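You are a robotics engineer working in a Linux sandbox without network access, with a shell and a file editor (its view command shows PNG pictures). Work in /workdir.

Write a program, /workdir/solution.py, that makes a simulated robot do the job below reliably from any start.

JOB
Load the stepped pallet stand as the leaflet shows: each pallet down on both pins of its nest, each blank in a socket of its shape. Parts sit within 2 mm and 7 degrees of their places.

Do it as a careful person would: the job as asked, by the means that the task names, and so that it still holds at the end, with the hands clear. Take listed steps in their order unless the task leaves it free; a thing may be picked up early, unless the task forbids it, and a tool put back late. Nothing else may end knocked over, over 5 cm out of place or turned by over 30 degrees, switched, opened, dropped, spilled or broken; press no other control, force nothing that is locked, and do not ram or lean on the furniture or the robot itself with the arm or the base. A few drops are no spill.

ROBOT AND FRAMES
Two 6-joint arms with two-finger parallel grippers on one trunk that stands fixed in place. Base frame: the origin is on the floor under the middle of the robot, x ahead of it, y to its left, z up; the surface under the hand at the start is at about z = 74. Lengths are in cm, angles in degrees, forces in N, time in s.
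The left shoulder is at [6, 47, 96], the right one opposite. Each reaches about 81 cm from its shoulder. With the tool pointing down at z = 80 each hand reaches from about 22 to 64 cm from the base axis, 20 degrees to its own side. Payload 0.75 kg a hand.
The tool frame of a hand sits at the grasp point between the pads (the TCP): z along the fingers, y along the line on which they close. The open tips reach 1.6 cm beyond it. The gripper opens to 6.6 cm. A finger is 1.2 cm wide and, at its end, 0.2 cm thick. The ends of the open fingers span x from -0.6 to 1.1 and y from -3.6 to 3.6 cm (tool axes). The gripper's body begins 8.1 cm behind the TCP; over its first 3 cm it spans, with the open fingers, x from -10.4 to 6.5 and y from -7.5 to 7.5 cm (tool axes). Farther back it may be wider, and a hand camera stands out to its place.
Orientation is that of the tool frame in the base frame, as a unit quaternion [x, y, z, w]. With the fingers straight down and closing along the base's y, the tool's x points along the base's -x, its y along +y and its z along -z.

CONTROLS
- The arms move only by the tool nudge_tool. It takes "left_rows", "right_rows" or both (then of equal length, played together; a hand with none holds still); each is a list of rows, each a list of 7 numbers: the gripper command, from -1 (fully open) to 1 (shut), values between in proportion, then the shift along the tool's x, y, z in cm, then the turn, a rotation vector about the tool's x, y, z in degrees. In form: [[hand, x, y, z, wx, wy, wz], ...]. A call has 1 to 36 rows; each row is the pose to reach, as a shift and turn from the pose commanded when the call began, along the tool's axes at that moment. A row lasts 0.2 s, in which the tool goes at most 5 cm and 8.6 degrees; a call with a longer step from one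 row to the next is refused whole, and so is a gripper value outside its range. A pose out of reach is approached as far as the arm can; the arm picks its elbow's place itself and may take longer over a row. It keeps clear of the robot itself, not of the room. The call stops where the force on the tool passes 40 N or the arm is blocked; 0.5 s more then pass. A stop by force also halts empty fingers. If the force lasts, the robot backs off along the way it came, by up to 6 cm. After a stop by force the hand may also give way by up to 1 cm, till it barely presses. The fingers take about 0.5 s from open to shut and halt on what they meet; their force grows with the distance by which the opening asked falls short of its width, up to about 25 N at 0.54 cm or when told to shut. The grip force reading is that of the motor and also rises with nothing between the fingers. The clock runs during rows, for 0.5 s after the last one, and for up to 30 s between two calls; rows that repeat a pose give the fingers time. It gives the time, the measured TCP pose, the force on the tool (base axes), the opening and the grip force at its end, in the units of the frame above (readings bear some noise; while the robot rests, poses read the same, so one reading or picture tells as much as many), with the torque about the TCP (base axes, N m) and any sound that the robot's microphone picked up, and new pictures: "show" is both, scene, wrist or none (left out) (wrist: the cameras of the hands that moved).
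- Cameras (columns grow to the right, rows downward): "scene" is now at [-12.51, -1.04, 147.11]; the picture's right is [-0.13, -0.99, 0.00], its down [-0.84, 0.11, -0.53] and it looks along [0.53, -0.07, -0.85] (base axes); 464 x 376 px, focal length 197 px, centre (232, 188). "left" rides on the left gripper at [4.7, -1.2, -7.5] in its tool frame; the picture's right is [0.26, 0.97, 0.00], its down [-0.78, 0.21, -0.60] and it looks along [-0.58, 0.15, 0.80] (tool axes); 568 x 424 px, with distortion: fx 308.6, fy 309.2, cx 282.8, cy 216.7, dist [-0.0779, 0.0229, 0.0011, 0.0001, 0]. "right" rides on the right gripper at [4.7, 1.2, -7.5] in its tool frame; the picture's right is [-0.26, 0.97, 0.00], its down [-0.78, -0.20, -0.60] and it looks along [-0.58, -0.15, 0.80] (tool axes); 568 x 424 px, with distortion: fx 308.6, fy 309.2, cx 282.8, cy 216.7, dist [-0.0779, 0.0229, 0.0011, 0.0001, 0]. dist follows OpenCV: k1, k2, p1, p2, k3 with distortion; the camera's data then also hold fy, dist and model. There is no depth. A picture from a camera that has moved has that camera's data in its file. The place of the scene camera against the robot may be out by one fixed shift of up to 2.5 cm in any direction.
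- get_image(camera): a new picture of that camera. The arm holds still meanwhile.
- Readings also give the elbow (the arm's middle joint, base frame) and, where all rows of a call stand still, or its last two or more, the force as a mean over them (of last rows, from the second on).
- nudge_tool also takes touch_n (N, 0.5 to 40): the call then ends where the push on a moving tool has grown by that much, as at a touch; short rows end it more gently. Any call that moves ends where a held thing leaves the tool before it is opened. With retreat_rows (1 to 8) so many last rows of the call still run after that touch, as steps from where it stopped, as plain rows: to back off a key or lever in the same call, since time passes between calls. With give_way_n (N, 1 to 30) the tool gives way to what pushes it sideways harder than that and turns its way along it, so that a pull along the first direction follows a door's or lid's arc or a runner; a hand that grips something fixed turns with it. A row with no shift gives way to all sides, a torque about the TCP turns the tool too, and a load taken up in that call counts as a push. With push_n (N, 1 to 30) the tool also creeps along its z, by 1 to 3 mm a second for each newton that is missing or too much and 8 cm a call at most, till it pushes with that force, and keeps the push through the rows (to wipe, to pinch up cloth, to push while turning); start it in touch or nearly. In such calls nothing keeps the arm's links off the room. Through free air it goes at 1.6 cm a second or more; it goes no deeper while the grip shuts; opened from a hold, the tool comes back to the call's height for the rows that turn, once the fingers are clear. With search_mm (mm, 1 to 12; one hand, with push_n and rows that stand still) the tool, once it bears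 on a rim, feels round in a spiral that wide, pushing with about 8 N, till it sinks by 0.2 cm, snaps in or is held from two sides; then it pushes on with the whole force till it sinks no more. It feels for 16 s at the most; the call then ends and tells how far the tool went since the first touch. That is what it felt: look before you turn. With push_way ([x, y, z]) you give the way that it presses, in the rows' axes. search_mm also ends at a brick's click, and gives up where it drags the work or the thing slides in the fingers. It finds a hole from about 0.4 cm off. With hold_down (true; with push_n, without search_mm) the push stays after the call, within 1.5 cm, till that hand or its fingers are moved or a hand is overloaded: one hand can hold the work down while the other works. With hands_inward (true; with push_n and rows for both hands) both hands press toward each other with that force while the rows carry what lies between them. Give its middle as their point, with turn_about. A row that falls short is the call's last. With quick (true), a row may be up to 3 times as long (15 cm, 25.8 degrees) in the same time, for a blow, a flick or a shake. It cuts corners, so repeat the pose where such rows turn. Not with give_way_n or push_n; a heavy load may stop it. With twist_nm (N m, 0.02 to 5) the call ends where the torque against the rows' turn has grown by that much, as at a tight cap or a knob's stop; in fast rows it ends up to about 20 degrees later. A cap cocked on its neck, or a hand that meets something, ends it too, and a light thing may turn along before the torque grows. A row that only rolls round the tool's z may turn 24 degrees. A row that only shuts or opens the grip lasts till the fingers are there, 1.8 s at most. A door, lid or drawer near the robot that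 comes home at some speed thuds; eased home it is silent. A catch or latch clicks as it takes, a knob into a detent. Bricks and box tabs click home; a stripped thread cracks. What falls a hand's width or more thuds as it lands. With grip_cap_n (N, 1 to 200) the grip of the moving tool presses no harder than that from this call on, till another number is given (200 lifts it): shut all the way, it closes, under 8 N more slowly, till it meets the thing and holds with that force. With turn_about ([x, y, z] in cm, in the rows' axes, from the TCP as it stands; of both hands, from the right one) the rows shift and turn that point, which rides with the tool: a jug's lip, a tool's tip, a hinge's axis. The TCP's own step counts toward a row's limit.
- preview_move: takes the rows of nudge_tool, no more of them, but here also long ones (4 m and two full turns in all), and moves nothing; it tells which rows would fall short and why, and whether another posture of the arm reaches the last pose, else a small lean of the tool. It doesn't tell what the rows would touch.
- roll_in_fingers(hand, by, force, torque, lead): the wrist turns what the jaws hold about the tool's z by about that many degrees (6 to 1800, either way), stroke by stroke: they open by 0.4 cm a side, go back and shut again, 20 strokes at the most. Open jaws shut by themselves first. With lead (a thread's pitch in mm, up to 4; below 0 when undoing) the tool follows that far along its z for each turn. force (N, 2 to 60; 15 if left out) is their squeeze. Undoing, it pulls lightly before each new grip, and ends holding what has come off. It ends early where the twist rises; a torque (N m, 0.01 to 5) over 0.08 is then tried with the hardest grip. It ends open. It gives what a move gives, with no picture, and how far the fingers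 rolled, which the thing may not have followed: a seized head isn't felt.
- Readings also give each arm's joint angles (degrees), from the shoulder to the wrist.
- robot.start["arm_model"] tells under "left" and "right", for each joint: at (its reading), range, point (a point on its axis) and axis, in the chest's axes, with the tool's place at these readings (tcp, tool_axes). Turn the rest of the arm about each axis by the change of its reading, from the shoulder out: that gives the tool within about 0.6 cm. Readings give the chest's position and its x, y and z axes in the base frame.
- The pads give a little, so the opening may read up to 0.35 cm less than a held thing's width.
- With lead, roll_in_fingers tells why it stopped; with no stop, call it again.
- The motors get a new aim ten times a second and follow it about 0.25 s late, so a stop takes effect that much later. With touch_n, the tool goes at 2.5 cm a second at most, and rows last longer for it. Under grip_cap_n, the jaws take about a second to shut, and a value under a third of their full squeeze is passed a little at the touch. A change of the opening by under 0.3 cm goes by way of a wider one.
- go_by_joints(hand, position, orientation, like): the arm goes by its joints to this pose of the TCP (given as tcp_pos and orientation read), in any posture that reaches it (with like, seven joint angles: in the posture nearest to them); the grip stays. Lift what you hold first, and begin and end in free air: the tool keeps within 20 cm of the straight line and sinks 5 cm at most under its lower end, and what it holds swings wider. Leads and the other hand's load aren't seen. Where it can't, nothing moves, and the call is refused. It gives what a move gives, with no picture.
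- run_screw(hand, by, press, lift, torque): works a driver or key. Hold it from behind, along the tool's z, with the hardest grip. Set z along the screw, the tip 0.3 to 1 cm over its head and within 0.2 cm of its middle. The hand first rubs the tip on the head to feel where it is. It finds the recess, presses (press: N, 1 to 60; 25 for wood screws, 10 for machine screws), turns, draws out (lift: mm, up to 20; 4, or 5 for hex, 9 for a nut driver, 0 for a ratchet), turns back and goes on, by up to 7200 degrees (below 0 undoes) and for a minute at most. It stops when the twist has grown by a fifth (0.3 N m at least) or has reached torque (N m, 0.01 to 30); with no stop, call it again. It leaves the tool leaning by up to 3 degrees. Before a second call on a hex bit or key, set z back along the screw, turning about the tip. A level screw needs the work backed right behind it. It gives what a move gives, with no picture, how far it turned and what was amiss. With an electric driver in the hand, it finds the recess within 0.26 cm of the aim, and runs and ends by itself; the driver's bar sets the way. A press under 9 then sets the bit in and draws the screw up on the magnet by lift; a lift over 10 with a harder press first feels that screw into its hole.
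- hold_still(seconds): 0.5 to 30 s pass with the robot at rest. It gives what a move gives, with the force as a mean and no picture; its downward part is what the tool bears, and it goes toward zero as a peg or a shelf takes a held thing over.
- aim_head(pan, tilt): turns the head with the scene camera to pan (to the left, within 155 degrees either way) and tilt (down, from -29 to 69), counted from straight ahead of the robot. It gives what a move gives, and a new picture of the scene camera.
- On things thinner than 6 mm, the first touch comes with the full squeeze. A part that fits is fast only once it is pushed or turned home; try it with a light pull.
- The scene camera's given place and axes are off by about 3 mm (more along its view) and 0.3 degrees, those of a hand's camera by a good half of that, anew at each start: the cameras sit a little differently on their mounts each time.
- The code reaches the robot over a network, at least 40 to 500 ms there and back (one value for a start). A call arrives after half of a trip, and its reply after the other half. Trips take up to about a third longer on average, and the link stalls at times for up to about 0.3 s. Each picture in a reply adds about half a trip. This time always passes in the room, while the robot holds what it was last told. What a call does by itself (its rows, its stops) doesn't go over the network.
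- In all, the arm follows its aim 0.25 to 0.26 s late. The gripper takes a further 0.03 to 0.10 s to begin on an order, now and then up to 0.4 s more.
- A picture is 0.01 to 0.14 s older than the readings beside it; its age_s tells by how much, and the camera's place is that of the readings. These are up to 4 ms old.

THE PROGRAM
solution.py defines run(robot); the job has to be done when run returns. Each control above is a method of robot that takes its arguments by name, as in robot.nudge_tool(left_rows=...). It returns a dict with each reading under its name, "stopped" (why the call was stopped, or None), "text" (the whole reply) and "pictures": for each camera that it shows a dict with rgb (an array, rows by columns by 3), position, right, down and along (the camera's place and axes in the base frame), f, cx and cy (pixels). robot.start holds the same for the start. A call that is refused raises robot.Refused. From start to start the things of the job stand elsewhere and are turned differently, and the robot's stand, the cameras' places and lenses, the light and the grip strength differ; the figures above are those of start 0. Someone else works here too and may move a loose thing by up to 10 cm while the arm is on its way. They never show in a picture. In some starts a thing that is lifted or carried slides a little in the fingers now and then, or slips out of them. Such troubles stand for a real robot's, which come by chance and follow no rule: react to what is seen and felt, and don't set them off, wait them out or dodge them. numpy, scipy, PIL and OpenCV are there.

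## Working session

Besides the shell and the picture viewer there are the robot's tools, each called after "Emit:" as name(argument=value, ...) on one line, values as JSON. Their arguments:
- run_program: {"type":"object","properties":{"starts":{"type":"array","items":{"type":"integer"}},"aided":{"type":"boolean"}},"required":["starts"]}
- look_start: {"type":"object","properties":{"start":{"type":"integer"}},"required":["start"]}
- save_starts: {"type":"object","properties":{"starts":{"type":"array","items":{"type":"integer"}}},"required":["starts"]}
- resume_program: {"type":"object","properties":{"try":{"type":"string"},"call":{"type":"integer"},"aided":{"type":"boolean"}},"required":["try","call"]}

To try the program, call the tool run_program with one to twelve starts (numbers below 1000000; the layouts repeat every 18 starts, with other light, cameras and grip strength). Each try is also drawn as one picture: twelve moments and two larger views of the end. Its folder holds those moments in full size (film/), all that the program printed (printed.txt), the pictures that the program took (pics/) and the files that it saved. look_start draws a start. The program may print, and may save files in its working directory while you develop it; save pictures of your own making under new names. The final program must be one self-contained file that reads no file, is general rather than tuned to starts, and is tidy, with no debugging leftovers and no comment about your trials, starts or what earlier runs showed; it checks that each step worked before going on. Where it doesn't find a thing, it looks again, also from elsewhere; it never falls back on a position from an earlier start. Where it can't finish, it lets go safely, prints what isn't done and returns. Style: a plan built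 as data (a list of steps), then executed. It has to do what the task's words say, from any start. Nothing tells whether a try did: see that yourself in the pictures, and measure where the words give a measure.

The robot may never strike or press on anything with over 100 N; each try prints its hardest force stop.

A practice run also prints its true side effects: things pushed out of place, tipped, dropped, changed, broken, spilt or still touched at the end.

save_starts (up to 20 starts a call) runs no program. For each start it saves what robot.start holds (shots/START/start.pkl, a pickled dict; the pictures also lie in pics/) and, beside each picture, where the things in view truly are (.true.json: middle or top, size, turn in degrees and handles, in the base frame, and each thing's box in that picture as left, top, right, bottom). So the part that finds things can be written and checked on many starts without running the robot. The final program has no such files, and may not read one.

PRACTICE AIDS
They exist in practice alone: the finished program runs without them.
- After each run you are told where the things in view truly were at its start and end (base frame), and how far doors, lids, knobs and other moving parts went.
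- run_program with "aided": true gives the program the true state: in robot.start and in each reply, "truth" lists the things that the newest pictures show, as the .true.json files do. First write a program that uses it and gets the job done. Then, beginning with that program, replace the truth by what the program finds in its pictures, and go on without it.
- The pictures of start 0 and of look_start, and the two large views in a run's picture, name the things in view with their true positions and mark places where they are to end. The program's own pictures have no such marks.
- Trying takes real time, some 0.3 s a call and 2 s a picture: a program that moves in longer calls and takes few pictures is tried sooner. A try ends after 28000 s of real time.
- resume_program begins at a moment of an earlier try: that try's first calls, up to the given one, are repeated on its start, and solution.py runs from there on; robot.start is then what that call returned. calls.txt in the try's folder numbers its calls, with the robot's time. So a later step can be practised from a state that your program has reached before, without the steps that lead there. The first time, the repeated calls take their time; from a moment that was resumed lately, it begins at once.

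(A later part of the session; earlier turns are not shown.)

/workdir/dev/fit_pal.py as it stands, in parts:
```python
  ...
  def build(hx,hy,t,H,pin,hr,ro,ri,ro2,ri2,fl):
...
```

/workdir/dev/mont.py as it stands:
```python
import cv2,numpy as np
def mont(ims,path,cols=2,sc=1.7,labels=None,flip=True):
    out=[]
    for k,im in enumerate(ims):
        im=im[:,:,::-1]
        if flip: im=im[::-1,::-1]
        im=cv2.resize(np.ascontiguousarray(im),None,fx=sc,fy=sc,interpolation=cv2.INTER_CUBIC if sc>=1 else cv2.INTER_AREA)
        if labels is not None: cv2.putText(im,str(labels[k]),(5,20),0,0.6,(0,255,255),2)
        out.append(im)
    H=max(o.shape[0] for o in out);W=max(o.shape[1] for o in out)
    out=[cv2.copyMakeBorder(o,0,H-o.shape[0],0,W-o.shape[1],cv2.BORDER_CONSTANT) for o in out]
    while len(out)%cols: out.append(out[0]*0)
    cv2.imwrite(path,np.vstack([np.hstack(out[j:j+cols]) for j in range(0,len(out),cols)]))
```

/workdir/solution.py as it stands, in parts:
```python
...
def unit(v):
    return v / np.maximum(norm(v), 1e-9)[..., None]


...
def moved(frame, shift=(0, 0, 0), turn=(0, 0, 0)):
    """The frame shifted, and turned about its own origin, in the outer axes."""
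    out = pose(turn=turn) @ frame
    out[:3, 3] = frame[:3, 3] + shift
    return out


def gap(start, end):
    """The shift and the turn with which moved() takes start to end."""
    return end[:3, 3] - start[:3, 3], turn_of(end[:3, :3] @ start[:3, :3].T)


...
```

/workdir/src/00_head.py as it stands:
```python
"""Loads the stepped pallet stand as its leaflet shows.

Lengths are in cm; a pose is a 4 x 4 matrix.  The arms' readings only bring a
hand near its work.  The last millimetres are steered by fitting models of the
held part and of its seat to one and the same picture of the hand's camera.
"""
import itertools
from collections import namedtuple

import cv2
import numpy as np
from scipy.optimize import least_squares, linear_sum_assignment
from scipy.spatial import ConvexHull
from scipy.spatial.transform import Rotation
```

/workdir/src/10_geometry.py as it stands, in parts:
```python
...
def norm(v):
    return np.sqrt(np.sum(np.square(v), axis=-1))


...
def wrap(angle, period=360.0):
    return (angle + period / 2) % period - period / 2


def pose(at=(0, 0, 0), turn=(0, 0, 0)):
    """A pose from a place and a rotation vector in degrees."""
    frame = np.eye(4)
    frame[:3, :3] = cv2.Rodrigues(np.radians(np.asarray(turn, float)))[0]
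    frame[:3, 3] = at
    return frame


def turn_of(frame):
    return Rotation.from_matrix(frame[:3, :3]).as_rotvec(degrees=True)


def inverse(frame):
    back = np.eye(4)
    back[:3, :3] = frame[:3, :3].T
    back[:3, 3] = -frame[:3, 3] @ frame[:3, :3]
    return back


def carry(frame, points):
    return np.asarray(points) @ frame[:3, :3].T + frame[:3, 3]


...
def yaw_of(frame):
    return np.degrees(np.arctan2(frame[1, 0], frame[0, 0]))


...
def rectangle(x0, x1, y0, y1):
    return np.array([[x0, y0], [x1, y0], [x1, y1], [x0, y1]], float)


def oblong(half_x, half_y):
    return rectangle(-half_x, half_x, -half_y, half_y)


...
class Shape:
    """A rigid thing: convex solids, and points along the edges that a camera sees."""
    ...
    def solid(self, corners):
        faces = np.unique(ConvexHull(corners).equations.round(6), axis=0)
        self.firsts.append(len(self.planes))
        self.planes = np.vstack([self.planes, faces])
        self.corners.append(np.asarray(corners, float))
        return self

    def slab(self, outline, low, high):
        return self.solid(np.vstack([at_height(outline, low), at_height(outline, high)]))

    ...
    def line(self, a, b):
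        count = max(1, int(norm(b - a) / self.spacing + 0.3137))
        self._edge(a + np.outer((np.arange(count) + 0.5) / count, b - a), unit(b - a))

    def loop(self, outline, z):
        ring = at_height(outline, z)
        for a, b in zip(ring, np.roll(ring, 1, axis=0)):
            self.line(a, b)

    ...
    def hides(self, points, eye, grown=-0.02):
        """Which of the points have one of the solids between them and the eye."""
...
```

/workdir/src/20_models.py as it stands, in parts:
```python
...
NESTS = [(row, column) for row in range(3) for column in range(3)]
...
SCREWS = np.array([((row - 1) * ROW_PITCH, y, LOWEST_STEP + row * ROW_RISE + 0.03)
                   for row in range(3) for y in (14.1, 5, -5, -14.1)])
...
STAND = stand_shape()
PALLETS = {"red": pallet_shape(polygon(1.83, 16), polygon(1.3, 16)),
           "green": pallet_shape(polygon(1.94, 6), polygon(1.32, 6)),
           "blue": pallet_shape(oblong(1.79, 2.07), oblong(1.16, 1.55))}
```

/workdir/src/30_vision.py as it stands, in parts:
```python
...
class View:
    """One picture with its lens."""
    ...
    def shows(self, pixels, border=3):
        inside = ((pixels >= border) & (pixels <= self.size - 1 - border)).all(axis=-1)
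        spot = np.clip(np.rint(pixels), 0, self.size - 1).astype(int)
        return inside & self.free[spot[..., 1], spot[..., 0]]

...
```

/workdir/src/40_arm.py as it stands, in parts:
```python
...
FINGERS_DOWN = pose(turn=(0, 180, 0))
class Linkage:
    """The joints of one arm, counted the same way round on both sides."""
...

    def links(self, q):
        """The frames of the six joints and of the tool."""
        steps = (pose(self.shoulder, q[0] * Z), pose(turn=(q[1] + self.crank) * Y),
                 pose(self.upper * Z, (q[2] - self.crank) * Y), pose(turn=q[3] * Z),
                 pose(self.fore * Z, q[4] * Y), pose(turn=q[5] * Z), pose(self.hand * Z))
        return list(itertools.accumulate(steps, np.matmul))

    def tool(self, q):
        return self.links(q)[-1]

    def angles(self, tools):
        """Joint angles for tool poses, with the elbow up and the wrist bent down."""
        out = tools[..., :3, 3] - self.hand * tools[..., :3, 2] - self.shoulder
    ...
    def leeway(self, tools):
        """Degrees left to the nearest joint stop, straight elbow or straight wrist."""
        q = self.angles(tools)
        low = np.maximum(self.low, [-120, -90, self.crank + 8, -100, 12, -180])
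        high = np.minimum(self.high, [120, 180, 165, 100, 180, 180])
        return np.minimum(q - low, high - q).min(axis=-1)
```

```bash
cd /workdir; cat >> src/20_models.py <<'E'

# The leaflet's board leans back on the bench: x runs to its right, y up its face.
BOARD_WIDTH, BOARD_HEIGHT, BOARD_LEAN = 42.5, 30.2, 29.0
PLAN_MIDDLE, PLAN_PITCH = np.array([34.8, 4.7]), np.array([2.95, 2.42])


def board_shape():
    shape = Shape(0.5)
    face = rectangle(0, BOARD_WIDTH, 0, BOARD_HEIGHT)
    shape.slab(face, -0.4, 0).loop(face, 0)
    for row, column in NESTS:
        shape.loop(oblong(0.66, 1.05) + plan_spot(row, column)[:2], 0)
    return shape


def plan_spot(row, column):
    """Where the leaflet's view from above draws a nest."""
    return np.r_[PLAN_MIDDLE + PLAN_PITCH * (column - 1, row - 1), 0]


BOARD = board_shape()

# A finger's corners: along the tool's x, outward from its gripping face, along the tool's z.
TIP = np.array([0.35, 0, 1.58])
BLADE = np.array([[0.86, 0, 1.6], [-0.12, 0, 1.6], [0.82, 0.25, 1.6], [-0.12, 0.25, 1.6],
                  [-2.94, 0.77, -6], [-2.94, 3.7, -6], [2.1, 3.25, -5], [2.1, 0.66, -4.4]])
KNUCKLE = np.array([(x, y, z) for y in (0.66, 3.9) for x, z in (
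    (-2.94, -6), (-2.94, -8.1), (1.5, -8.1), (2.55, -5.6), (2.76, -5.0), (2.65, -4.6), (1.9, -4.0))])


def on_finger(points, side, opening):
    return (np.asarray(points) + opening / 2 * Y) * (1, side, 1)


def fingers_shape(opening):
    shape = Shape(0.1)
    for side in (-1, 1):
        shape.solid(on_finger(BLADE, side, opening)).solid(on_finger(KNUCKLE, side, opening))
    return shape


def finger_outlines(opening):
    """Only the fingers' edges that stand out against the room."""
    shape = Shape(0.1).slab(oblong(1, 1), -21, -20)
    for side in (-1, 1):
        for ends in (((0.7, 0, 1.58), (0.04, 0, 1.58)), ((-0.228, 0.014, 1.3), (-2.194, 0.565, -4)),
                     ((0.87, 0.372, 1.3), (1.515, 1.866, -2))):
            shape.line(*on_finger(ends, side, opening))
    return shape
E
cat > src/35_find.py <<'E'
# ------------------------------------------------------------------ finding the stand and the leaflet

def blobs(mask, smallest):
    """The pixels of each patch of a mask."""
    count, labels, stats, _ = cv2.connectedComponentsWithStats(mask.astype(np.uint8))
    for k in range(1, count):
        left, top, width, height, area = stats[k]
        if area >= smallest:
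            yield np.argwhere(labels[top:top + height, left:left + width] == k)[:, ::-1] + (left, top)


def on_level(view, camera, pixels, z):
    """Where the rays through some pixels meet a level plane."""
    rays = view.rays(pixels) @ camera[:3, :3].T
    return camera[:3, 3] + rays * ((z - camera[2, 3]) / np.minimum(rays[:, 2:], -0.02))


def disc(radius):
    return cv2.getStructuringElement(cv2.MORPH_ELLIPSE, (2 * int(radius) + 1,) * 2)


def screw_heads(view):
    grey = cv2.GaussianBlur(view.rgb.mean(axis=2, dtype=np.float32), (0, 0), 0.8)
    around = cv2.morphologyEx(grey, cv2.MORPH_CLOSE, np.ones((25, 25)))
    heads = []
    for patch in blobs((grey < 0.6 * around) & view.free, 5):
        short, long = np.linalg.eigvalsh(np.cov(patch.T) + np.eye(2) / 12)
        if long < 7 * short and len(patch) > 9.5 * np.sqrt(short * long):
            heads.append(patch.mean(axis=0))
    return np.reshape(heads, (-1, 2))


def find_stand(view, camera, bench):
    """The stand's pose in the camera's frame, from the pattern of its screw heads."""
    heads = screw_heads(view)
    if len(heads) < 5:
        return None
    guesses = {}
    for first, second in ((k, k + 1) for k in range(12) if k % 4 < 3):
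        spots = on_level(view, camera, heads, bench + SCREWS[first, 2])
        links = spots[:, None] - spots[None]
        length = SCREWS[first, 1] - SCREWS[second, 1]
        for a, b in np.argwhere((abs(norm(links) - length) < 1.2) & (links[..., 1] > 0.5 * length)):
            yaw = np.degrees(np.arctan2(-links[a, b, 0], links[a, b, 1]))
            frame = (inverse(camera) @ pose((spots[a] + spots[b]) / 2, yaw * Z)
                     @ pose(-(SCREWS[first] + SCREWS[second]) / 2))
            misses = norm(view.pixels(carry(frame, SCREWS))[:, None] - heads)
            pairs = tuple((k, misses[k].argmin()) for k in range(12) if misses[k].min() < 9)
            if len(pairs) >= 5:
                guesses[pairs] = frame
    fits = []
    for pairs in sorted(guesses, key=len, reverse=True)[:5]:
        screws, matches = np.array(pairs).T

        def misfit(step, frame=guesses[pairs], screws=screws, matches=matches):
            drawn = view.pixels(carry(frame @ pose(step[:3], step[3:]), SCREWS[screws]))
            return np.r_[(drawn - heads[matches]).ravel(), 0.2 * step]

        step = least_squares(misfit, np.zeros(6), loss="soft_l1").x
        fits.append(view.fit(STAND, guesses[pairs] @ pose(step[:3], step[3:]), [2] * 3 + [5] * 3, (5, 3, 2)))
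    fits = [fit for fit in fits if fit.share > 0.5 and fit.count > 1100]
    return max(fits, key=lambda fit: (fit.share - 0.4) * fit.count, default=None)


def colour_masks(view):
    """Which pixels have the pallets' colours and that of brass."""
    hue, saturation, value = cv2.split(cv2.cvtColor(
        cv2.GaussianBlur(view.rgb.astype(np.float32), (0, 0), 0.8), cv2.COLOR_RGB2HSV))
    vivid = view.free & (saturation * value > 18)
    return {name: vivid & (abs(wrap(hue - middle)) < width) & (saturation > least)
            for name, middle, width, least in (("red", 355, 22, 0.3), ("green", 135, 20, 0.38),
                                               ("blue", 224, 16, 0.5), ("brass", 52, 26, 0.3))}


def read_leaflet(view, camera, bench):
    """The board's pose, and the pallet colour that its view from above gives each nest."""
    marks = []
    for colour, mask in list(colour_masks(view).items())[:3]:
        joined = cv2.morphologyEx(mask.astype(np.uint8), cv2.MORPH_CLOSE, disc(2))
        marks += [(colour, patch.mean(axis=0)) for patch in blobs(joined, 25) if len(patch) < 1500]
    if len(marks) < 9:
        return None
    pixels = np.array([pixel for _, pixel in marks])
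    leaning = pose(turn=-90 * Z) @ pose(turn=(90 - BOARD_LEAN) * X)
    middle = carry(leaning, plan_spot(1, 1))
    spots = on_level(view, camera, pixels, bench + middle[2])
    links = spots[:, None] - spots[None]
    drawn = np.array([plan_spot(*nest) for nest in NESTS])
    readings = []
    for left, right in np.argwhere((abs(norm(links) - 2 * PLAN_PITCH[0]) < 0.7) & (links[..., 1] > 3)):
        yaw = np.degrees(np.arctan2(-links[left, right, 0], links[left, right, 1]))
        frame = inverse(camera) @ pose((spots[left] + spots[right]) / 2, yaw * Z) @ pose(-middle) @ leaning
        misses = norm(view.pixels(carry(frame, drawn))[:, None] - pixels)
        colours = [marks[k][0] for k in misses.argmin(axis=1)]
        if misses.min(axis=1).max() < 0.2 * norm(pixels[left] - pixels[right]) and all(
                colours.count(colour) == 3 for colour in PALLETS):
            fit = view.fit(BOARD, frame, [2] * 3 + [2, 4, 4], (20, 10, 5, 2))
            readings.append((fit.share, camera @ fit.pose, dict(zip(NESTS, colours))))
    share, board, colours = max(readings, key=lambda reading: reading[0], default=(0, None, None))
    print("leaflet", [round(r[0], 2) for r in readings])  # DEV
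    return (board, colours) if share > 0.55 else None
E
cat >> src/40_arm.py <<'E'


class Eye:
    """A hand's camera: where it sits on the tool, and what the fingers hide from it."""

    def __init__(self, view, tool, opening):
        self.lens = view
        self.listed = inverse(tool) @ view.read
        fit = view.fit(finger_outlines(opening), inverse(self.listed), [0.3] * 3 + [0.01] * 3, (24, 12, 6, 3))
        self.mount = inverse(fit.pose) if fit.share > 0.5 else self.listed
        self.share = fit.share  # DEV
        columns, rows = (np.arange(1.5, size, 4) for size in view.size)
        self.grid = (len(rows), len(columns))
        self.sights = carry(self.mount, 30 * view.rays(np.stack(np.meshgrid(columns, rows), axis=-1)))
        self.masks = {}

    def free(self, opening):
        """Which pixels the fingers leave free."""
        opening = round(opening * 20) / 20
        if opening not in self.masks:
            hidden = fingers_shape(opening).hides(self.sights, self.mount[:3, 3], 0.03)
            hidden = cv2.resize(hidden.reshape(self.grid).astype(np.float32), tuple(self.lens.size))
            self.masks[opening] = cv2.GaussianBlur(hidden, (0, 0), 2) < 0.15
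        return self.masks[opening]

    def sees(self, points, opening, border=8):
        """Which points, given in the tool's frame, come into the picture."""
        seen = carry(inverse(self.mount), points)
        self.lens.free = self.free(opening)
        return (seen[..., 2] > 3) & self.lens.shows(self.lens.pixels(seen), border)
E
cat > dev/t.py <<'E'
from lib import *
import time
def rd(o,side='right'): return pose(o[side+'_tcp_pos'],Rotation.from_quat(o[side+'_orientation']).as_rotvec(degrees=True))
for i in range(18):
    s=pickle.load(open(f'shots/{i}/start.pkl','rb'));t=time.time()
    v=View(s['pictures']['right']);e=Eye(v,rd(s),s['right_gripper_width']);v.free=e.free(6.6)
    f=find_stand(v,v.read,74)
    if f is None:print(i,'none',len(screw_heads(v)));continue
    S=v.read@f.pose;S0=pose((*S[:2,3],74),yaw_of(S)*Z)
    r=read_leaflet(v,S0@inverse(f.pose),74)
    print(i,round(e.share,2),round(f.share,2),f.count,S[:3,3],turn_of(S),'%.1f'%(time.time()-t),r and (carry(inverse(S0)@r[0],[[0,0,0],[42.5,0,0],[0,30,0]]).ravel(),''.join(c[0] for c in r[1].values())))
L=[l for l in pickle.load(open('runs/004_start18/log.pkl','rb')) if l['tag']=='finger'];ims=[]
for l in L[:4]:
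    v=View(l['o']['pictures']['right'])
    if not ims:e=Eye(v,rd(l['o']),6.6)
    im=v.rgb.copy();im[~e.free(l['o']['right_gripper_width']),0]=200;im[~e.free(l['o']['right_gripper_width']),2]=0;ims.append(im)
mont(ims,'pics/a.png',sc=.8)
E
python3 dev/t.py | grep -v 'leaflet \[\]'
```

```text
0 0.84 0.82 2344 [ 42.44 -37.44  74.15] [-2.56  0.39 -1.06] 0.6 None
1 0.89 0.81 1368 [ 38.23 -38.65  73.84] [ 1.81 -1.37 -2.63] 0.5 None
2 0.88 0.76 1980 [ 37.07 -15.06  73.52] [ 0.22 -0.6  -3.22] 0.5 None
3 0.88 0.79 2331 [ 33.39 -25.85  72.77] [ 6.31  4.19 -3.69] 0.6 None
4 0.89 0.71 2156 [ 35.39 -27.91  72.89] [3.88 3.51 1.71] 0.6 None
5 0.93 0.81 2051 [ 41.79 -35.81  74.1 ] [-1.31  1.52  0.94] 0.5 None
6 0.92 0.83 1979 [ 37.66 -29.09  73.74] [ 1.33 -0.7  -0.21] 0.5 None
7 0.91 0.84 1761 [ 36.05 -26.34  74.25] [-1.04  3.59 -0.1 ] 0.5 None
8 0.75 0.79 2493 [ 41.45 -35.02  73.94] [ 0.84  1.11 -1.36] 0.6 None
9 none 4
10 0.83 0.72 2388 [ 34.13 -29.85  73.19] [ 1.18  3.33 -3.62] 0.6 None
11 0.92 0.74 2314 [ 46.69 -30.26  73.88] [ 0.43  0.49 -1.71] 0.6 None
12 0.86 0.72 2299 [ 36.84 -29.07  73.62] [1.61 2.44 3.12] 0.5 None
13 0.94 0.78 2283 [ 38.89 -31.93  74.36] [-2.87 -1.99 -0.11] 0.6 None
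14 0.95 0.81 2436 [ 47.99 -14.58  73.73] [ 0.32 -0.42  1.1 ] 0.6 None
15 0.92 0.84 2259 [ 42.26 -14.81  73.66] [0.16 0.83 1.04] 0.5 None
16 0.95 0.82 1611 [ 38.49 -30.21  73.68] [-0.49 -1.51  1.61] 0.6 None
17 0.95 0.83 1805 [ 48.14 -29.8   74.19] [-0.4  -0.85  1.26] 0.5 None
```

View /workdir/pics/a.png

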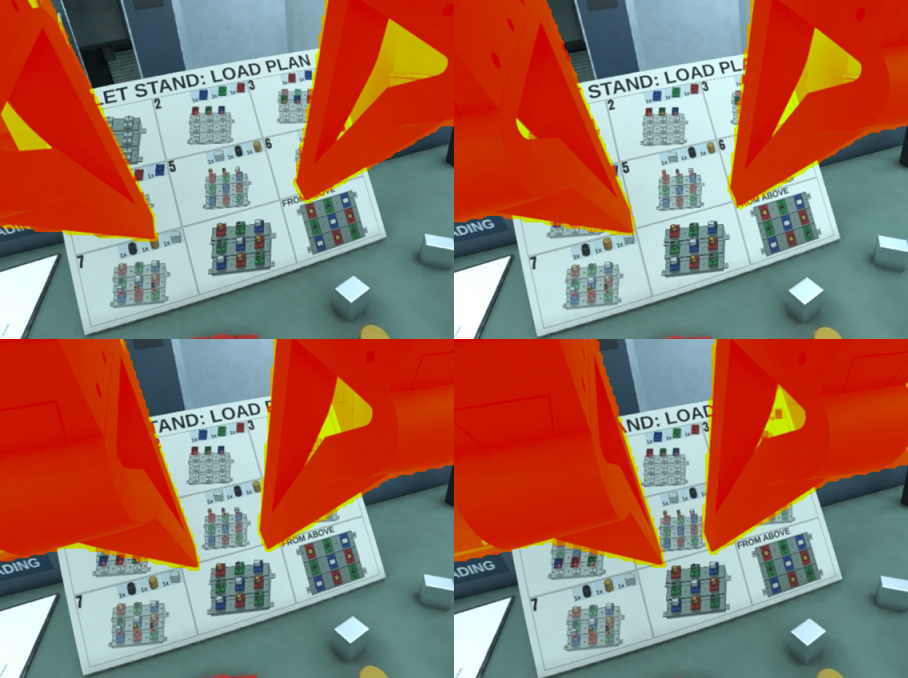

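```bash
cd /workdir; python3 - <<'E'
s=open('src/40_arm.py').read()
a=s.index('    def links(self, q):');b=s.index('    def tool(self, q):')
s=s[:a]+'''    def links(self, q):
        """The frames of the six joints and of the tool."""
        turns = np.radians(np.asarray(q) + [0, self.crank, -self.crank, 0, 0, 0])
        steps = np.tile(np.eye(4), (7, *turns.shape[:-1], 1, 1))
        for k, (i, j) in enumerate(((0, 1), (2, 0), (2, 0), (0, 1), (2, 0), (0, 1))):
            steps[k, ..., i, i] = steps[k, ..., j, j] = np.cos(turns[..., k])
            steps[k, ..., j, i], steps[k, ..., i, j] = np.sin(turns[..., k]), -np.sin(turns[..., k])
        for k, shift in ((0, self.shoulder), (2, self.upper * Z), (4, self.fore * Z), (6, self.hand * Z)):
            steps[k, ..., :3, 3] = shift
        return list(itertools.accumulate(steps, np.matmul))

'''+s[b:]
s=s.replace('''        return np.minimum(q - low, high - q).min(axis=-1)
''','''        return np.minimum(q - low, high - q).min(axis=-1)

    def forearm(self, tools):
        """Points under the forearm."""
        frames = self.links(self.angles(tools))
        elbow, wrist = frames[2][..., None, :3, 3], frames[4][..., None, :3, 3]
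        return wrist + np.linspace(0.1, 0.7, 7)[:, None] * (elbow - wrist) - 3.5 * Z
''').replace('self.crank + 8, -100, 12','self.crank + 10, -100, 12')
s+='''

def twists(axes, centres, point):
    """How a point moves and turns for a degree about each of some axes; one column each."""
    return np.vstack([np.radians(np.cross(axes, point - centres)).T, np.transpose(axes)])


class Calibration:
    """The stand's place and the errors of both arms' readings, from sights of the stand."""

    ARM = {"left": slice(4, 16), "right": slice(16, 28)}
    DOUBT = np.r_[50, 50, 2, 50, np.tile(np.r_[[3.0] * 6, [0.04] * 3, [0.2] * 3], 2)]
    NOISE = np.diag(np.square([0.04] * 3 + [0.08] * 3))

    def __init__(self, bench):
        self.prior = np.r_[40, 0, bench, np.zeros(25)]
        self.values = self.prior.copy()
        self.sights = {side: [] for side in self.ARM}

    @property
    def stand(self):
        return pose(self.values[:3], self.values[3] * Z)

    def offsets(self, arm):
        return self.values[self.ARM[arm.side]][:6]

    def mount(self, arm):
        shift, turn = self.values[self.ARM[arm.side]][6:].reshape(2, 3)
        return pose(TIP + shift, turn) @ pose(-TIP) @ arm.eye.mount

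    def add(self, arm, fit):
        sights = self.sights[arm.side]
        sights.append((arm, arm.joints, fit))
        if len(sights) > 14:
            postures = np.array([joints for _, joints, _ in sights])
            apart = norm(postures[:, None] - postures) + np.tril(np.full((len(sights),) * 2, np.inf))
            del sights[apart.min(axis=1).argmin()]
        for tolerance in (1e4, 1e3, 100, 20, 20) if len(sights) < 5 else (20, 20):
            self._refine(tolerance)

    def _refine(self, tolerance):
        knowledge = np.diag(self.DOUBT ** -2)
        pull = knowledge @ (self.prior - self.values)
        stand = self.stand
        for arm, joints, fit in itertools.chain(*self.sights.values()):
            *frames, tool = arm.linkage.links(joints + self.offsets(arm))
            tip = tool @ pose(TIP)
            seen = stand @ inverse(fit.pose) @ inverse(self.mount(arm)) @ pose(TIP)
            miss = np.r_[gap(tip, seen)]
            axes = [frame[:3, k] for frame, k in zip(frames, (2, 1, 1, 2, 1, 2))]
            by_stand = np.c_[np.eye(6, 3), twists(np.eye(3), stand[:3, 3], seen[:3, 3])]
            slope = np.zeros((6, len(self.values)))
            slope[:, :4] = -by_stand[:, [0, 1, 2, 5]]
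            slope[:, self.ARM[arm.side]] = np.c_[twists(axes, np.array(frames)[:, :3, 3], tip[:3, 3]),
                                                 np.kron(np.eye(2), tool[:3, :3])]
            trust = np.linalg.inv(by_stand @ fit.spread @ by_stand.T * 4 + self.NOISE)
            trust /= 1 + miss @ trust @ miss / tolerance
            knowledge = knowledge + slope.T @ trust @ slope
            pull = pull + slope.T @ trust @ miss
        self.values = self.values + np.linalg.solve(knowledge, pull)


class Trouble(Exception):
    """A step did not go as meant."""


class Arm:
    """Moves one hand.  The poses that it takes and gives are true ones, not readings."""

    WIDEST = 6.6

    def __init__(self, robot, side, calibration):
        self.robot, self.side, self.calibration = robot, side, calibration
        self.linkage = Linkage(robot.start["arm_model"][side], np.array(robot.start["chest position"]))
        self.reply = robot.start
        self.aim = self.reading()
        self.joints = self.linkage.angles(self.aim)
        self.eye = Eye(View(robot.start["pictures"][side]), self.aim, self.opening)
        self.grip = -1.0
        # How far friction makes the command lead a joint that has moved down or up.
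        self.leads = np.array([[-0.22, -0.8, -0.35, -0.25, -0.4, -0.1], [0.15, 0.3, 0.45, 0.15, 0.15, 0.2]])

    def reading(self):
        turn = Rotation.from_quat(self.reply[f"{self.side}_orientation"]).as_rotvec(degrees=True)
        return pose(self.reply[f"{self.side}_tcp_pos"], turn)

    @property
    def opening(self):
        return self.reply[f"{self.side}_gripper_width"]

    @property
    def tool(self):
        return self.linkage.tool(self.joints + self.calibration.offsets(self))

    @property
    def camera(self):
        return self.tool @ self.calibration.mount(self)

    def view(self, picture=None):
        view = View(picture or self.robot.get_image(camera=self.side)["pictures"][self.side])
        view.free = self.eye.free(self.opening)
        self.joints = self.linkage.angles(view.read @ inverse(self.eye.listed))
        return view

    def play(self, aims):
        """Sends the commanded poses, one row each; tells whether they all ran."""
        for first in range(0, len(aims), 36):
            steps = inverse(self.aim) @ aims[first:first + 36]
            rows = [[self.grip, *step[:3, 3].tolist(), *turn_of(step).tolist()] for step in steps]
            self.reply = self.robot.nudge_tool(**{f"{self.side}_rows": rows})
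            self.aim = self.aim @ steps[-1]
            self.aim = pose(self.aim[:3, 3], turn_of(self.aim))
            self.joints = self.linkage.angles(self.reading())
            if self.reply["stopped"] or "out of reach" in self.reply["text"]:
                print("HALT", [x for x in self.reply["text"].split("\\n") if "reach" in x or "stop" in x])  # DEV
                self.aim = self.reading()
                return False
        return True

    def follow(self, path, pace, settle):
        """Eases along a path of true joint angles, leading each joint by its friction."""
        path = path - self.calibration.offsets(self)
        tools = self.linkage.tool(path)
        turned = Rotation.from_matrix(tools[1:, :3, :3] @ tools[:-1, :3, :3].transpose(0, 2, 1))
        strides = np.max([norm(np.diff(tools[:, :3, 3], axis=0)) / 4.2, np.degrees(turned.magnitude()) / 7.6,
                          abs(np.diff(path, axis=0)).max(axis=1) / 9], axis=0)
        progress = np.r_[0, np.cumsum(strides + 1e-6)] / pace
        for count in itertools.count(1):
            ticks = np.arange(count) + 0.5
            speeds = np.minimum(1, np.minimum(ticks / 1.5, (count - ticks) / 2.5))
            if speeds.sum() >= progress[-1]:
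                break
        marks = np.cumsum(speeds) / speeds.sum()
        rows = np.array([np.interp(marks * progress[-1], progress, column) for column in path.T]).T
        latest = np.maximum(0, len(path) - 1 - np.argmax(np.r_[abs(path - path[-1])[::-1] > 0.5, [[True] * 6]], axis=0))
        way = path[-1] - path[latest, range(6)]
        before = np.clip(self.linkage.angles(self.aim) - self.joints, -2, 2)
        lead = np.where(way > 0.04, self.leads[1], np.where(way < -0.04, self.leads[0], before))
        blend = marks[:, None] if pace > 0.5 else np.ones((count, 1))
        aims = self.linkage.tool(rows + before + (lead - before) * blend)
        ran = self.play(aims[list(range(count)) + [-1] * settle])
        trace("move", side=self.side, goal=path[-1], way=way, lead=lead, joints=self.joints, count=count, pace=pace)  # DEV
        return ran

    def slide(self, goal, pace=0.5, settle=1):
        """Moves the tool in a straight line."""
        return self.follow(self.linkage.angles(straight(self.tool, goal)), pace, settle)

    def set_opening(self, opening):
        """The opening that the fingers take with the next rows."""
        self.grip = float(np.clip(1 - 2 * opening / self.WIDEST, -1, 1))

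    def jaws(self, opening):
        self.set_opening(opening)
        self.play(np.array([self.aim] * 2))


def straight(start, end):
    shift, turn = gap(start, end)
    count = 2 + int(norm(shift) / 0.7 + norm(turn) / 3)
    return np.array([moved(start, shift * part, turn * part) for part in np.linspace(0, 1, count)])
'''
open('src/40_arm.py','w').write(s)
E
cat > src/45_room.py <<'E'
# ------------------------------------------------------------------ keeping clear

def skin(corners, spacing):
    """Points all over the convex hull of some corners."""
    points = []
    for a, b, c in np.asarray(corners)[ConvexHull(corners).simplices]:
        count = int(max(norm(a - b), norm(b - c), norm(c - a)) / spacing * 2) + 1
        points += [a + (i * (b - a) + j * (c - a)) / count for i in range(count + 1) for j in range(count + 1 - i)]
    points = np.array(points)
    chosen = list(corners)
    nearest = norm(points[:, None] - np.asarray(corners)).min(axis=1)
    while nearest.max() > 0.7 * spacing:
        chosen.append(points[nearest.argmax()])
        nearest = np.minimum(nearest, norm(points - chosen[-1]))
    return np.array(chosen)


def box(*spans):
    return np.array(list(itertools.product(*spans)), float)


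BLADE_SKIN = skin(BLADE, 0.9)
FINGER_SKIN = np.vstack([BLADE_SKIN[BLADE_SKIN[:, 2] > -2.5], skin(BLADE, 1.6), skin(KNUCKLE, 2)])
BODY_SKIN = np.vstack([skin(box(*spans), spacing) for *spans, spacing in (
    ((-3.2, 3.2), (-7.5, 7.5), (-10.5, -8.1), 2), ((3, 6.5), (-2.8, 2.8), (-10.3, -7.0), 1.8),
    ((-11, -3), (-2.5, 2.5), (-13.5, -9), 2), ((-3.3, 3.3), (-3.3, 3.3), (-23, -10.5), 2.8))])
PLATFORM = box((-20, 18.3), (-63, 63), (60, 84))


class Relief:
    """The height of everything on the bench, also widened by a few margins."""

    CELL, CORNER, CELLS = 0.25, np.array([-10.0, -125.0]), (480, 920)
    MARGINS = (0.0, 0.25, 0.75, 1.5, 2.5)

    def __init__(self, bench, solids):
        heights = np.full(self.CELLS, bench, np.float32)
        for corners in sorted(solids, key=lambda corners: corners[:, 2].max()):
            outline = np.rint(16 * (corners[:, :2] - self.CORNER)[:, ::-1] / self.CELL).astype(np.int32)
            cv2.fillConvexPoly(heights, cv2.convexHull(outline), float(corners[:, 2].max()), shift=4)
        self.bench = bench
        self.heights = [cv2.dilate(heights, disc(margin / self.CELL)) for margin in self.MARGINS]

    def under(self, points, level=0):
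        cells = ((points[..., :2] - self.CORNER) / self.CELL + 0.5).astype(np.int32)
        return self.heights[level][cells[..., 0].clip(0, self.CELLS[0] - 1), cells[..., 1].clip(0, self.CELLS[1] - 1)]

    def above(self, frames, points, level):
        """How far the lowest of some points, carried by each frame, is above what lies under it."""
        placed = points @ frames[:, :3, :3].transpose(0, 2, 1) + frames[:, None, :3, 3]
        return (placed[..., 2] - self.under(placed, level)).min(axis=1, initial=np.inf)

    def room(self, arm, tools, opening):
        """For each pose of the hand: 0 if it would touch something, up to 3 if it is well clear."""
        fingers = np.vstack([on_finger(FINGER_SKIN, side, opening) for side in (-1, 1)])
        forearm = arm.linkage.forearm(tools)
        grade = np.zeros(len(tools), int)
        left = np.flatnonzero((forearm[..., 2] > self.under(forearm, 4)).all(axis=1))
        for level, (finger_gap, body_gap) in enumerate(((0.1, 0.4), (0.1, 1.2), (1.2, 2.0)), 1):
            left = left[self.above(tools[left], BODY_SKIN, level + 1) > body_gap]
            left = left[self.above(tools[left], fingers, level) > finger_gap]
            grade[left] = level
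        return grade

    def in_sight(self, eyes, points):
        """Whether nothing stands between the eyes and the points."""
        way = unit(eyes - points)
        clear = np.ones(way.shape[:-1], bool)
        for distance in (1, 2, 3, 4, 5.5, 7, 9, 11, 13, 16):
            probes = points + np.minimum(distance, norm(eyes - points))[..., None] * way
            clear &= probes[..., 2] > self.under(probes)
        return clear


def raised(linkage, tool, rise):
    """A pose higher up, drawn in toward the shoulder as far as the arm's reach needs."""
    inward = unit((linkage.shoulder - tool[:3, 3]) * (1, 1, 0))
    for draw in np.r_[np.arange(0, rise + 0.1, 0.5), -np.arange(0.5, rise, 0.5)]:
        higher = moved(tool, rise * Z + draw * inward)
        if linkage.leeway(higher) > min(2, linkage.leeway(tool) - 0.1):
            return higher
    return tool


def route(arm, goal, relief, load=np.zeros((0, 3))):
    """Joint angles along the lowest clear way to a pose: up, across and down."""
    start, linkage = arm.tool, arm.linkage
    rises = (0, 2, 4, 7, 10, 14, 19, 25)
    for up, down in sorted(itertools.product(rises, rises), key=lambda pair: sum(pair) + max(pair)):
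        leave, arrive = (linkage.angles(straight(end, raised(linkage, end, rise)))
                         for end, rise in ((start, up), (goal, down)))
        count = 3 + int((abs(arrive[-1] - leave[-1]) * (1, 1, 0.6, 0.4, 0.4, 0.2)).max() / 1.3)
        across = np.linspace(leave[-1], arrive[-1], count)
        tools = linkage.tool(across)
        ends = np.minimum(norm(tools[:, :3, 3] - start[:3, 3]), norm(tools[:, :3, 3] - goal[:3, 3])) < 1
        if ((relief.above(tools, load, 3) > np.where(ends, -9, 1.3)).all()
                and (relief.room(arm, tools, arm.opening) >= np.where(ends, 2, 3)).all()):
            return np.vstack([leave, across, arrive[::-1]])
    raise Trouble("no clear way for the arm")


def viewpoints(arm, targets, distances):
    """Poses within reach from which the camera sees a target between the fingertips."""
    eye = arm.eye.mount[:3, 3]
    tools = []
    for target in targets:
        across = np.cross(unit((target - arm.linkage.shoulder) * (1, 1, 0)), Z)
        leans = np.array([pose(target, lean * across) for lean in (-15, 0, 15, 30, 45)])
        spins = np.array([pose(turn=yaw * Z) @ FINGERS_DOWN @ pose(-eye - distance * unit(TIP - eye))
                          for yaw in range(0, 360, 30) for distance in distances])
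        tools.append((leans[:, None] @ spins).reshape(-1, 4, 4))
    tools = np.concatenate(tools)
    return tools[(arm.linkage.leeway(tools) > 6) & (tools[:, 0, 3] > 16)]


def effort(arm, tools):
    """About how many seconds the way to each pose takes."""
    return abs(arm.linkage.angles(tools) - arm.joints).max(axis=-1) / 38
E
cat > dev/tracer.py <<'E'
import pickle as _pk, time as _tm, os as _os
_TR=[None]
def trace(kind,**k):
    if _TR[0]: _pk.dump((kind,k),_TR[0]);_TR[0].flush()
class _Rec:
    def __init__(s,r):
        s.r=r;s.start=r.start;s.Refused=r.Refused;s.n=0;s.t=0;s.truth={}
        if 'arm_model' not in s.start: s.start['arm_model']=_pk.load(open('/workdir/shots/0/start.pkl','rb'))['arm_model']
        _TR[0]=open('trace.pkl','wb');s.note('start',{},r.start)
    def note(s,name,k,o):
        o=dict(o);s.t=o.get('time',s.t)
        if o.get('pictures'): o['pictures']={c:{**p,'rgb':cv2.imencode('.webp',p['rgb'],[cv2.IMWRITE_WEBP_QUALITY,101])[1] if 0 else cv2.imencode('.jpg',p['rgb'],[cv2.IMWRITE_JPEG_QUALITY,97,cv2.IMWRITE_JPEG_SAMPLING_FACTOR,cv2.IMWRITE_JPEG_SAMPLING_FACTOR_444])[1]} for c,p in o['pictures'].items()}
        trace('call',n=s.n,name=name,args=k,reply=o,wall=_tm.time(),cpu=_tm.process_time())
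    def __getattr__(s,name):
        def f(**k):
            o=getattr(s.r,name)(**k);s.n+=1;s.note(name,k,o);return o
        return f
E
cat >> dev/lib.py <<'E'
exec(open('/workdir/dev/tracer.py').read())
def load(d):
    out=[];f=open(os.path.join(d,'trace.pkl'),'rb')
    while True:
        try:out.append(pickle.load(f))
        except Exception:return out
def pic(p): return {**p,'rgb':cv2.imdecode(p['rgb'],1)}
E
cat > dev/exp4.py <<'E'
def run(robot):
    cv2.setNumThreads(1)
    robot=_Rec(robot);cal=Calibration(74.);arms={s:Arm(robot,s,cal) for s in('right','left')};R,Lf=arms['right'],arms['left']
    board=[None]
    def relief():
        S=cal.stand;sol=[PLATFORM]
        if any(cal.sights.values()):
            sol+=[carry(S,c) for c in STAND.corners]
            if board[0] is None: sol.append(carry(S,box((29,50),(-30,30),(0,27))))
        else: sol.append(box((15,100),(-100,60),(0,90)))
        if board[0] is not None: sol+=[carry(board[0],box((0,BOARD_WIDTH),(v,v+1),(0,.01))) for v in range(31)]
        return Relief(S[2,3],sol)
    def look(arm,tag,p=None):
        v=arm.view(p);f=None
        if len(cal.sights[arm.side])>=2:
            f=v.fit(STAND,inverse(arm.camera)@cal.stand,[1]*3+[2]*3)
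            if f.share<.6 or f.count<900:f=None
        else: f=find_stand(v,arm.camera,cal.stand[2,3])
        if f: 
            print(robot.n,arm.side,tag,round(f.share,2),f.count,np.r_[gap(arm.camera,cal.stand@inverse(f.pose))].round(2),file=out);cal.add(arm,f)
        trace('look',n=robot.n,side=arm.side,tag=tag,joints=arm.joints,camera=arm.camera,fit=f and tuple(f),mount=arm.eye.mount,opening=arm.opening)
        return v
    out=open('out.txt','w')
    def travel(arm,T): arm.follow(route(arm,T,relief()),1,2)
    def park(arm): travel(arm,pose(arm.linkage.shoulder*(1,1.15,1)+(24,0,4))@FINGERS_DOWN)
    for a in arms.values(): look(a,'start',robot.start['pictures'][a.side])
    park(Lf)
    for y in(-25,-5,-45):
        if not cal.sights['right']: travel(R,pose((32,y,105))@FINGERS_DOWN);look(R,'find')
    cells=np.array([(x,y,75.5) for x in np.arange(20,80,3) for y in np.arange(-110,60,3)])
    cells=cells[np.hypot(cells[:,0]-6,abs(cells[:,1])-47)<76]
    loc=carry(inverse(cal.stand),cells);wt=np.exp(-(loc[:,0]/28)**4-(loc[:,1]/58)**6)
    for arm in(R,Lf):
        mid=carry(cal.stand,(0,0,6));n=0
        while len(cal.sights[arm.side])<3 and n<5:
            n+=1;T=viewpoints(arm,[mid],(25,35,45));T=T[T[:,2,3]>92];T=T[relief().room(arm,T,6.6)==3]
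            q=arm.linkage.angles(T);old=np.array([j for _,j,_ in cal.sights[arm.side]]+[arm.joints])
            nov=np.minimum(norm((q[:,None]-old)*(1,1,1,1,1,.4)).min(1),50)
            travel(arm,T[(nov/15-effort(arm,T)).argmax()]);look(arm,'cal')
        if arm is R:
            tg=carry(cal.stand,(34,-12,4));T=viewpoints(arm,[tg],(24,28,33));T=T[relief().room(arm,T,6.6)==3]
            eye=(T@arm.eye.mount)[:,:3,3]
            travel(arm,T[(10*unit(eye-tg)@carry(pose(turn=cal.values[3]*Z),(-.75,0,.66))-.3*effort(arm,T)-.1*norm(eye-tg)+2*T[:,1,1]).argmax()]);v=look(arm,'leaflet')
            r=read_leaflet(v,arm.camera,cal.stand[2,3])
            if r: board[0]=r[0];print(carry(inverse(cal.stand)@r[0],[[0,0,0],[42.5,0,0],[0,30,0]]).ravel().round(1),''.join(c[0] for c in r[1].values()),file=out)
        rel=relief();wt=wt*(rel.under(cells,2)<75.5)
        tg=cells[(np.rint((cells[:,:2]-cells[0,:2])/3)%4==1).all(1)&(wt>.1)]
        T=viewpoints(arm,tg,(36,));T=T[(T[:,2,3]>92)&(T[:,1,3]*np.sign(arm.linkage.shoulder[1])>-15)];T=T[rel.room(arm,T,6.6)==3]
        eye=(T@arm.eye.mount)[:,None,:3,3]
        vis=arm.eye.sees((cells-T[:,None,:3,3])@T[:,:3,:3],5.0,22)&(norm(eye-cells)<50)&(unit(eye-cells)[...,2]>.55)
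        i,j=np.nonzero(vis);vis[i,j]=rel.in_sight(eye[i,0],cells[j])
        mine=np.where((cells[:,1]>5)==(arm is Lf),1,.3 if arm is R else 1)
        for k in range(8):
            gain=vis@(wt*mine);b=(gain/(4+effort(arm,T))).argmax()
            if gain[b]<12:break
            travel(arm,T[b]);look(arm,'survey');wt=wt*~vis[b];print('gain',gain[b].round(),wt.sum().round(),file=out)
        if arm is R:park(R)
    trace('end',values=cal.values,board=board[0]);out.close()
E
cat > build.sh <<'E'
#!/bin/sh
# usage: build.sh [extra files]  -> development build
cd /workdir; (cat src/00_head.py dev/tracer.py; for f in src/[1-9]*.py "$@"; do echo; echo; cat $f; done) > solution.py; python3 -m py_compile solution.py
E
chmod +x build.sh; sed -i '/print("leaflet"/d' src/35_find.py; ./build.sh dev/exp4.py; time python3 -c "
import solution as s;print(len(s.FINGER_SKIN),len(s.BODY_SKIN))"; df -h . | tail -1
```

```text
101 221
/dev/vda        252G  1.6G   80G   2% /
real	0m0.740s
user	0m0.702s
sys	0m0.114s
```

Emit:
run_program(starts=[3], aided=true)

```text
start 3: the program ran to its end; ended at 64 s after 30 calls; force stops 0; side effects: none; picture: runs/006_start3/film.png
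truly, at the start (base frame, cm): blue pallet middle [29.5, 2.5, 75.2], turned -70.0 degrees; small aluminium block middle [36.1, -69.0, 76.1], turned 119.0 degrees; red pallet middle [31.4, -5.9, 75.2], turned -95.0 degrees; round brass blank middle [56.7, -41.0, 75.7], turned 129.0 degrees; green pallet middle [26.6, 14.3, 75.2], turned -105.0 degrees; hexagon steel blank middle [36.4, -63.3, 76.1], turned 44.0 degrees; green pallet middle [37.4, 13.4, 75.2], turned -175.0 degrees; hexagon steel blank middle [36.3, -48.3, 75.7], turned -119.0 degrees; blue pallet middle [43.3, 1.6, 75.2], turned 178.0 degrees; small aluminium block middle [58.5, -48.4, 75.7], turned -13.0 degrees; red pallet middle [55.6, -27.1, 75.2], turned 147.0 degrees; round brass blank middle [41.0, -52.8, 76.1], turned 2.0 degrees; red pallet middle [56.1, -5.6, 75.2], turned 172.0 degrees; round brass blank middle [38.8, -78.6, 75.7], turned -116.0 degrees; green pallet middle [45.9, 17.5, 75.2], turned -150.0 degrees; hexagon steel blank middle [22.3, -47.6, 75.7], turned -75.0 degrees
truly, at the end (base frame, cm): blue pallet middle [29.5, 2.5, 75.2], turned -70.0 degrees; small aluminium block middle [36.1, -69.0, 76.1], turned 119.0 degrees; red pallet middle [31.4, -5.9, 75.2], turned -95.0 degrees; round brass blank middle [56.7, -41.0, 75.7], turned 129.0 degrees; green pallet middle [26.6, 14.3, 75.2], turned -105.0 degrees; hexagon steel blank middle [36.4, -63.3, 76.1], turned 44.0 degrees; green pallet middle [37.4, 13.4, 75.2], turned -175.0 degrees; hexagon steel blank middle [36.3, -48.3, 75.7], turned -119.0 degrees; blue pallet middle [43.3, 1.6, 75.2], turned 178.0 degrees; small aluminium block middle [58.5, -48.4, 75.7], turned -13.0 degrees; red pallet middle [55.6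, -27.1, 75.2], turned 147.0 degrees; round brass blank middle [41.0, -52.8, 76.1], turned 2.0 degrees; red pallet middle [56.1, -5.6, 75.2], turned 172.0 degrees; round brass blank middle [38.8, -78.6, 75.7], turned -116.0 degrees; green pallet middle [45.9, 17.5, 75.2], turned -150.0 degrees; hexagon steel blank middle [22.3, -47.6, 75.7], turned -75.0 degrees
```

```bash
cd /workdir; cat runs/006_start3/out.txt; du -sh runs/006_start3/*
```

```text
0 right start 0.79 2331 [ 2.79 30.14 -0.58 -6.32 -4.19  3.69]
3 right cal 0.8 2519 [-0.33  0.36 -0.1   0.01 -0.36  0.11]
5 right cal 0.79 1919 [-0.1  -0.12  0.01 -0.18 -0.16 -0.06]
gain 122.0 285.0
11 right survey 0.73 922 [ 0.    0.1   0.18 -0.58 -0.43 -0.26]
gain 108.0 171.0
gain 37.0 133.0
gain 28.0 69.0
gain 21.0 47.0
gain 14.0 34.0
4.0K	runs/006_start3/calls.txt
2.5M	runs/006_start3/film
1.3M	runs/006_start3/film.png
4.0K	runs/006_start3/out.txt
5.5M	runs/006_start3/pics
0	runs/006_start3/printed.txt
48K	runs/006_start3/solution.py
2.0M	runs/006_start3/trace.pkl
```

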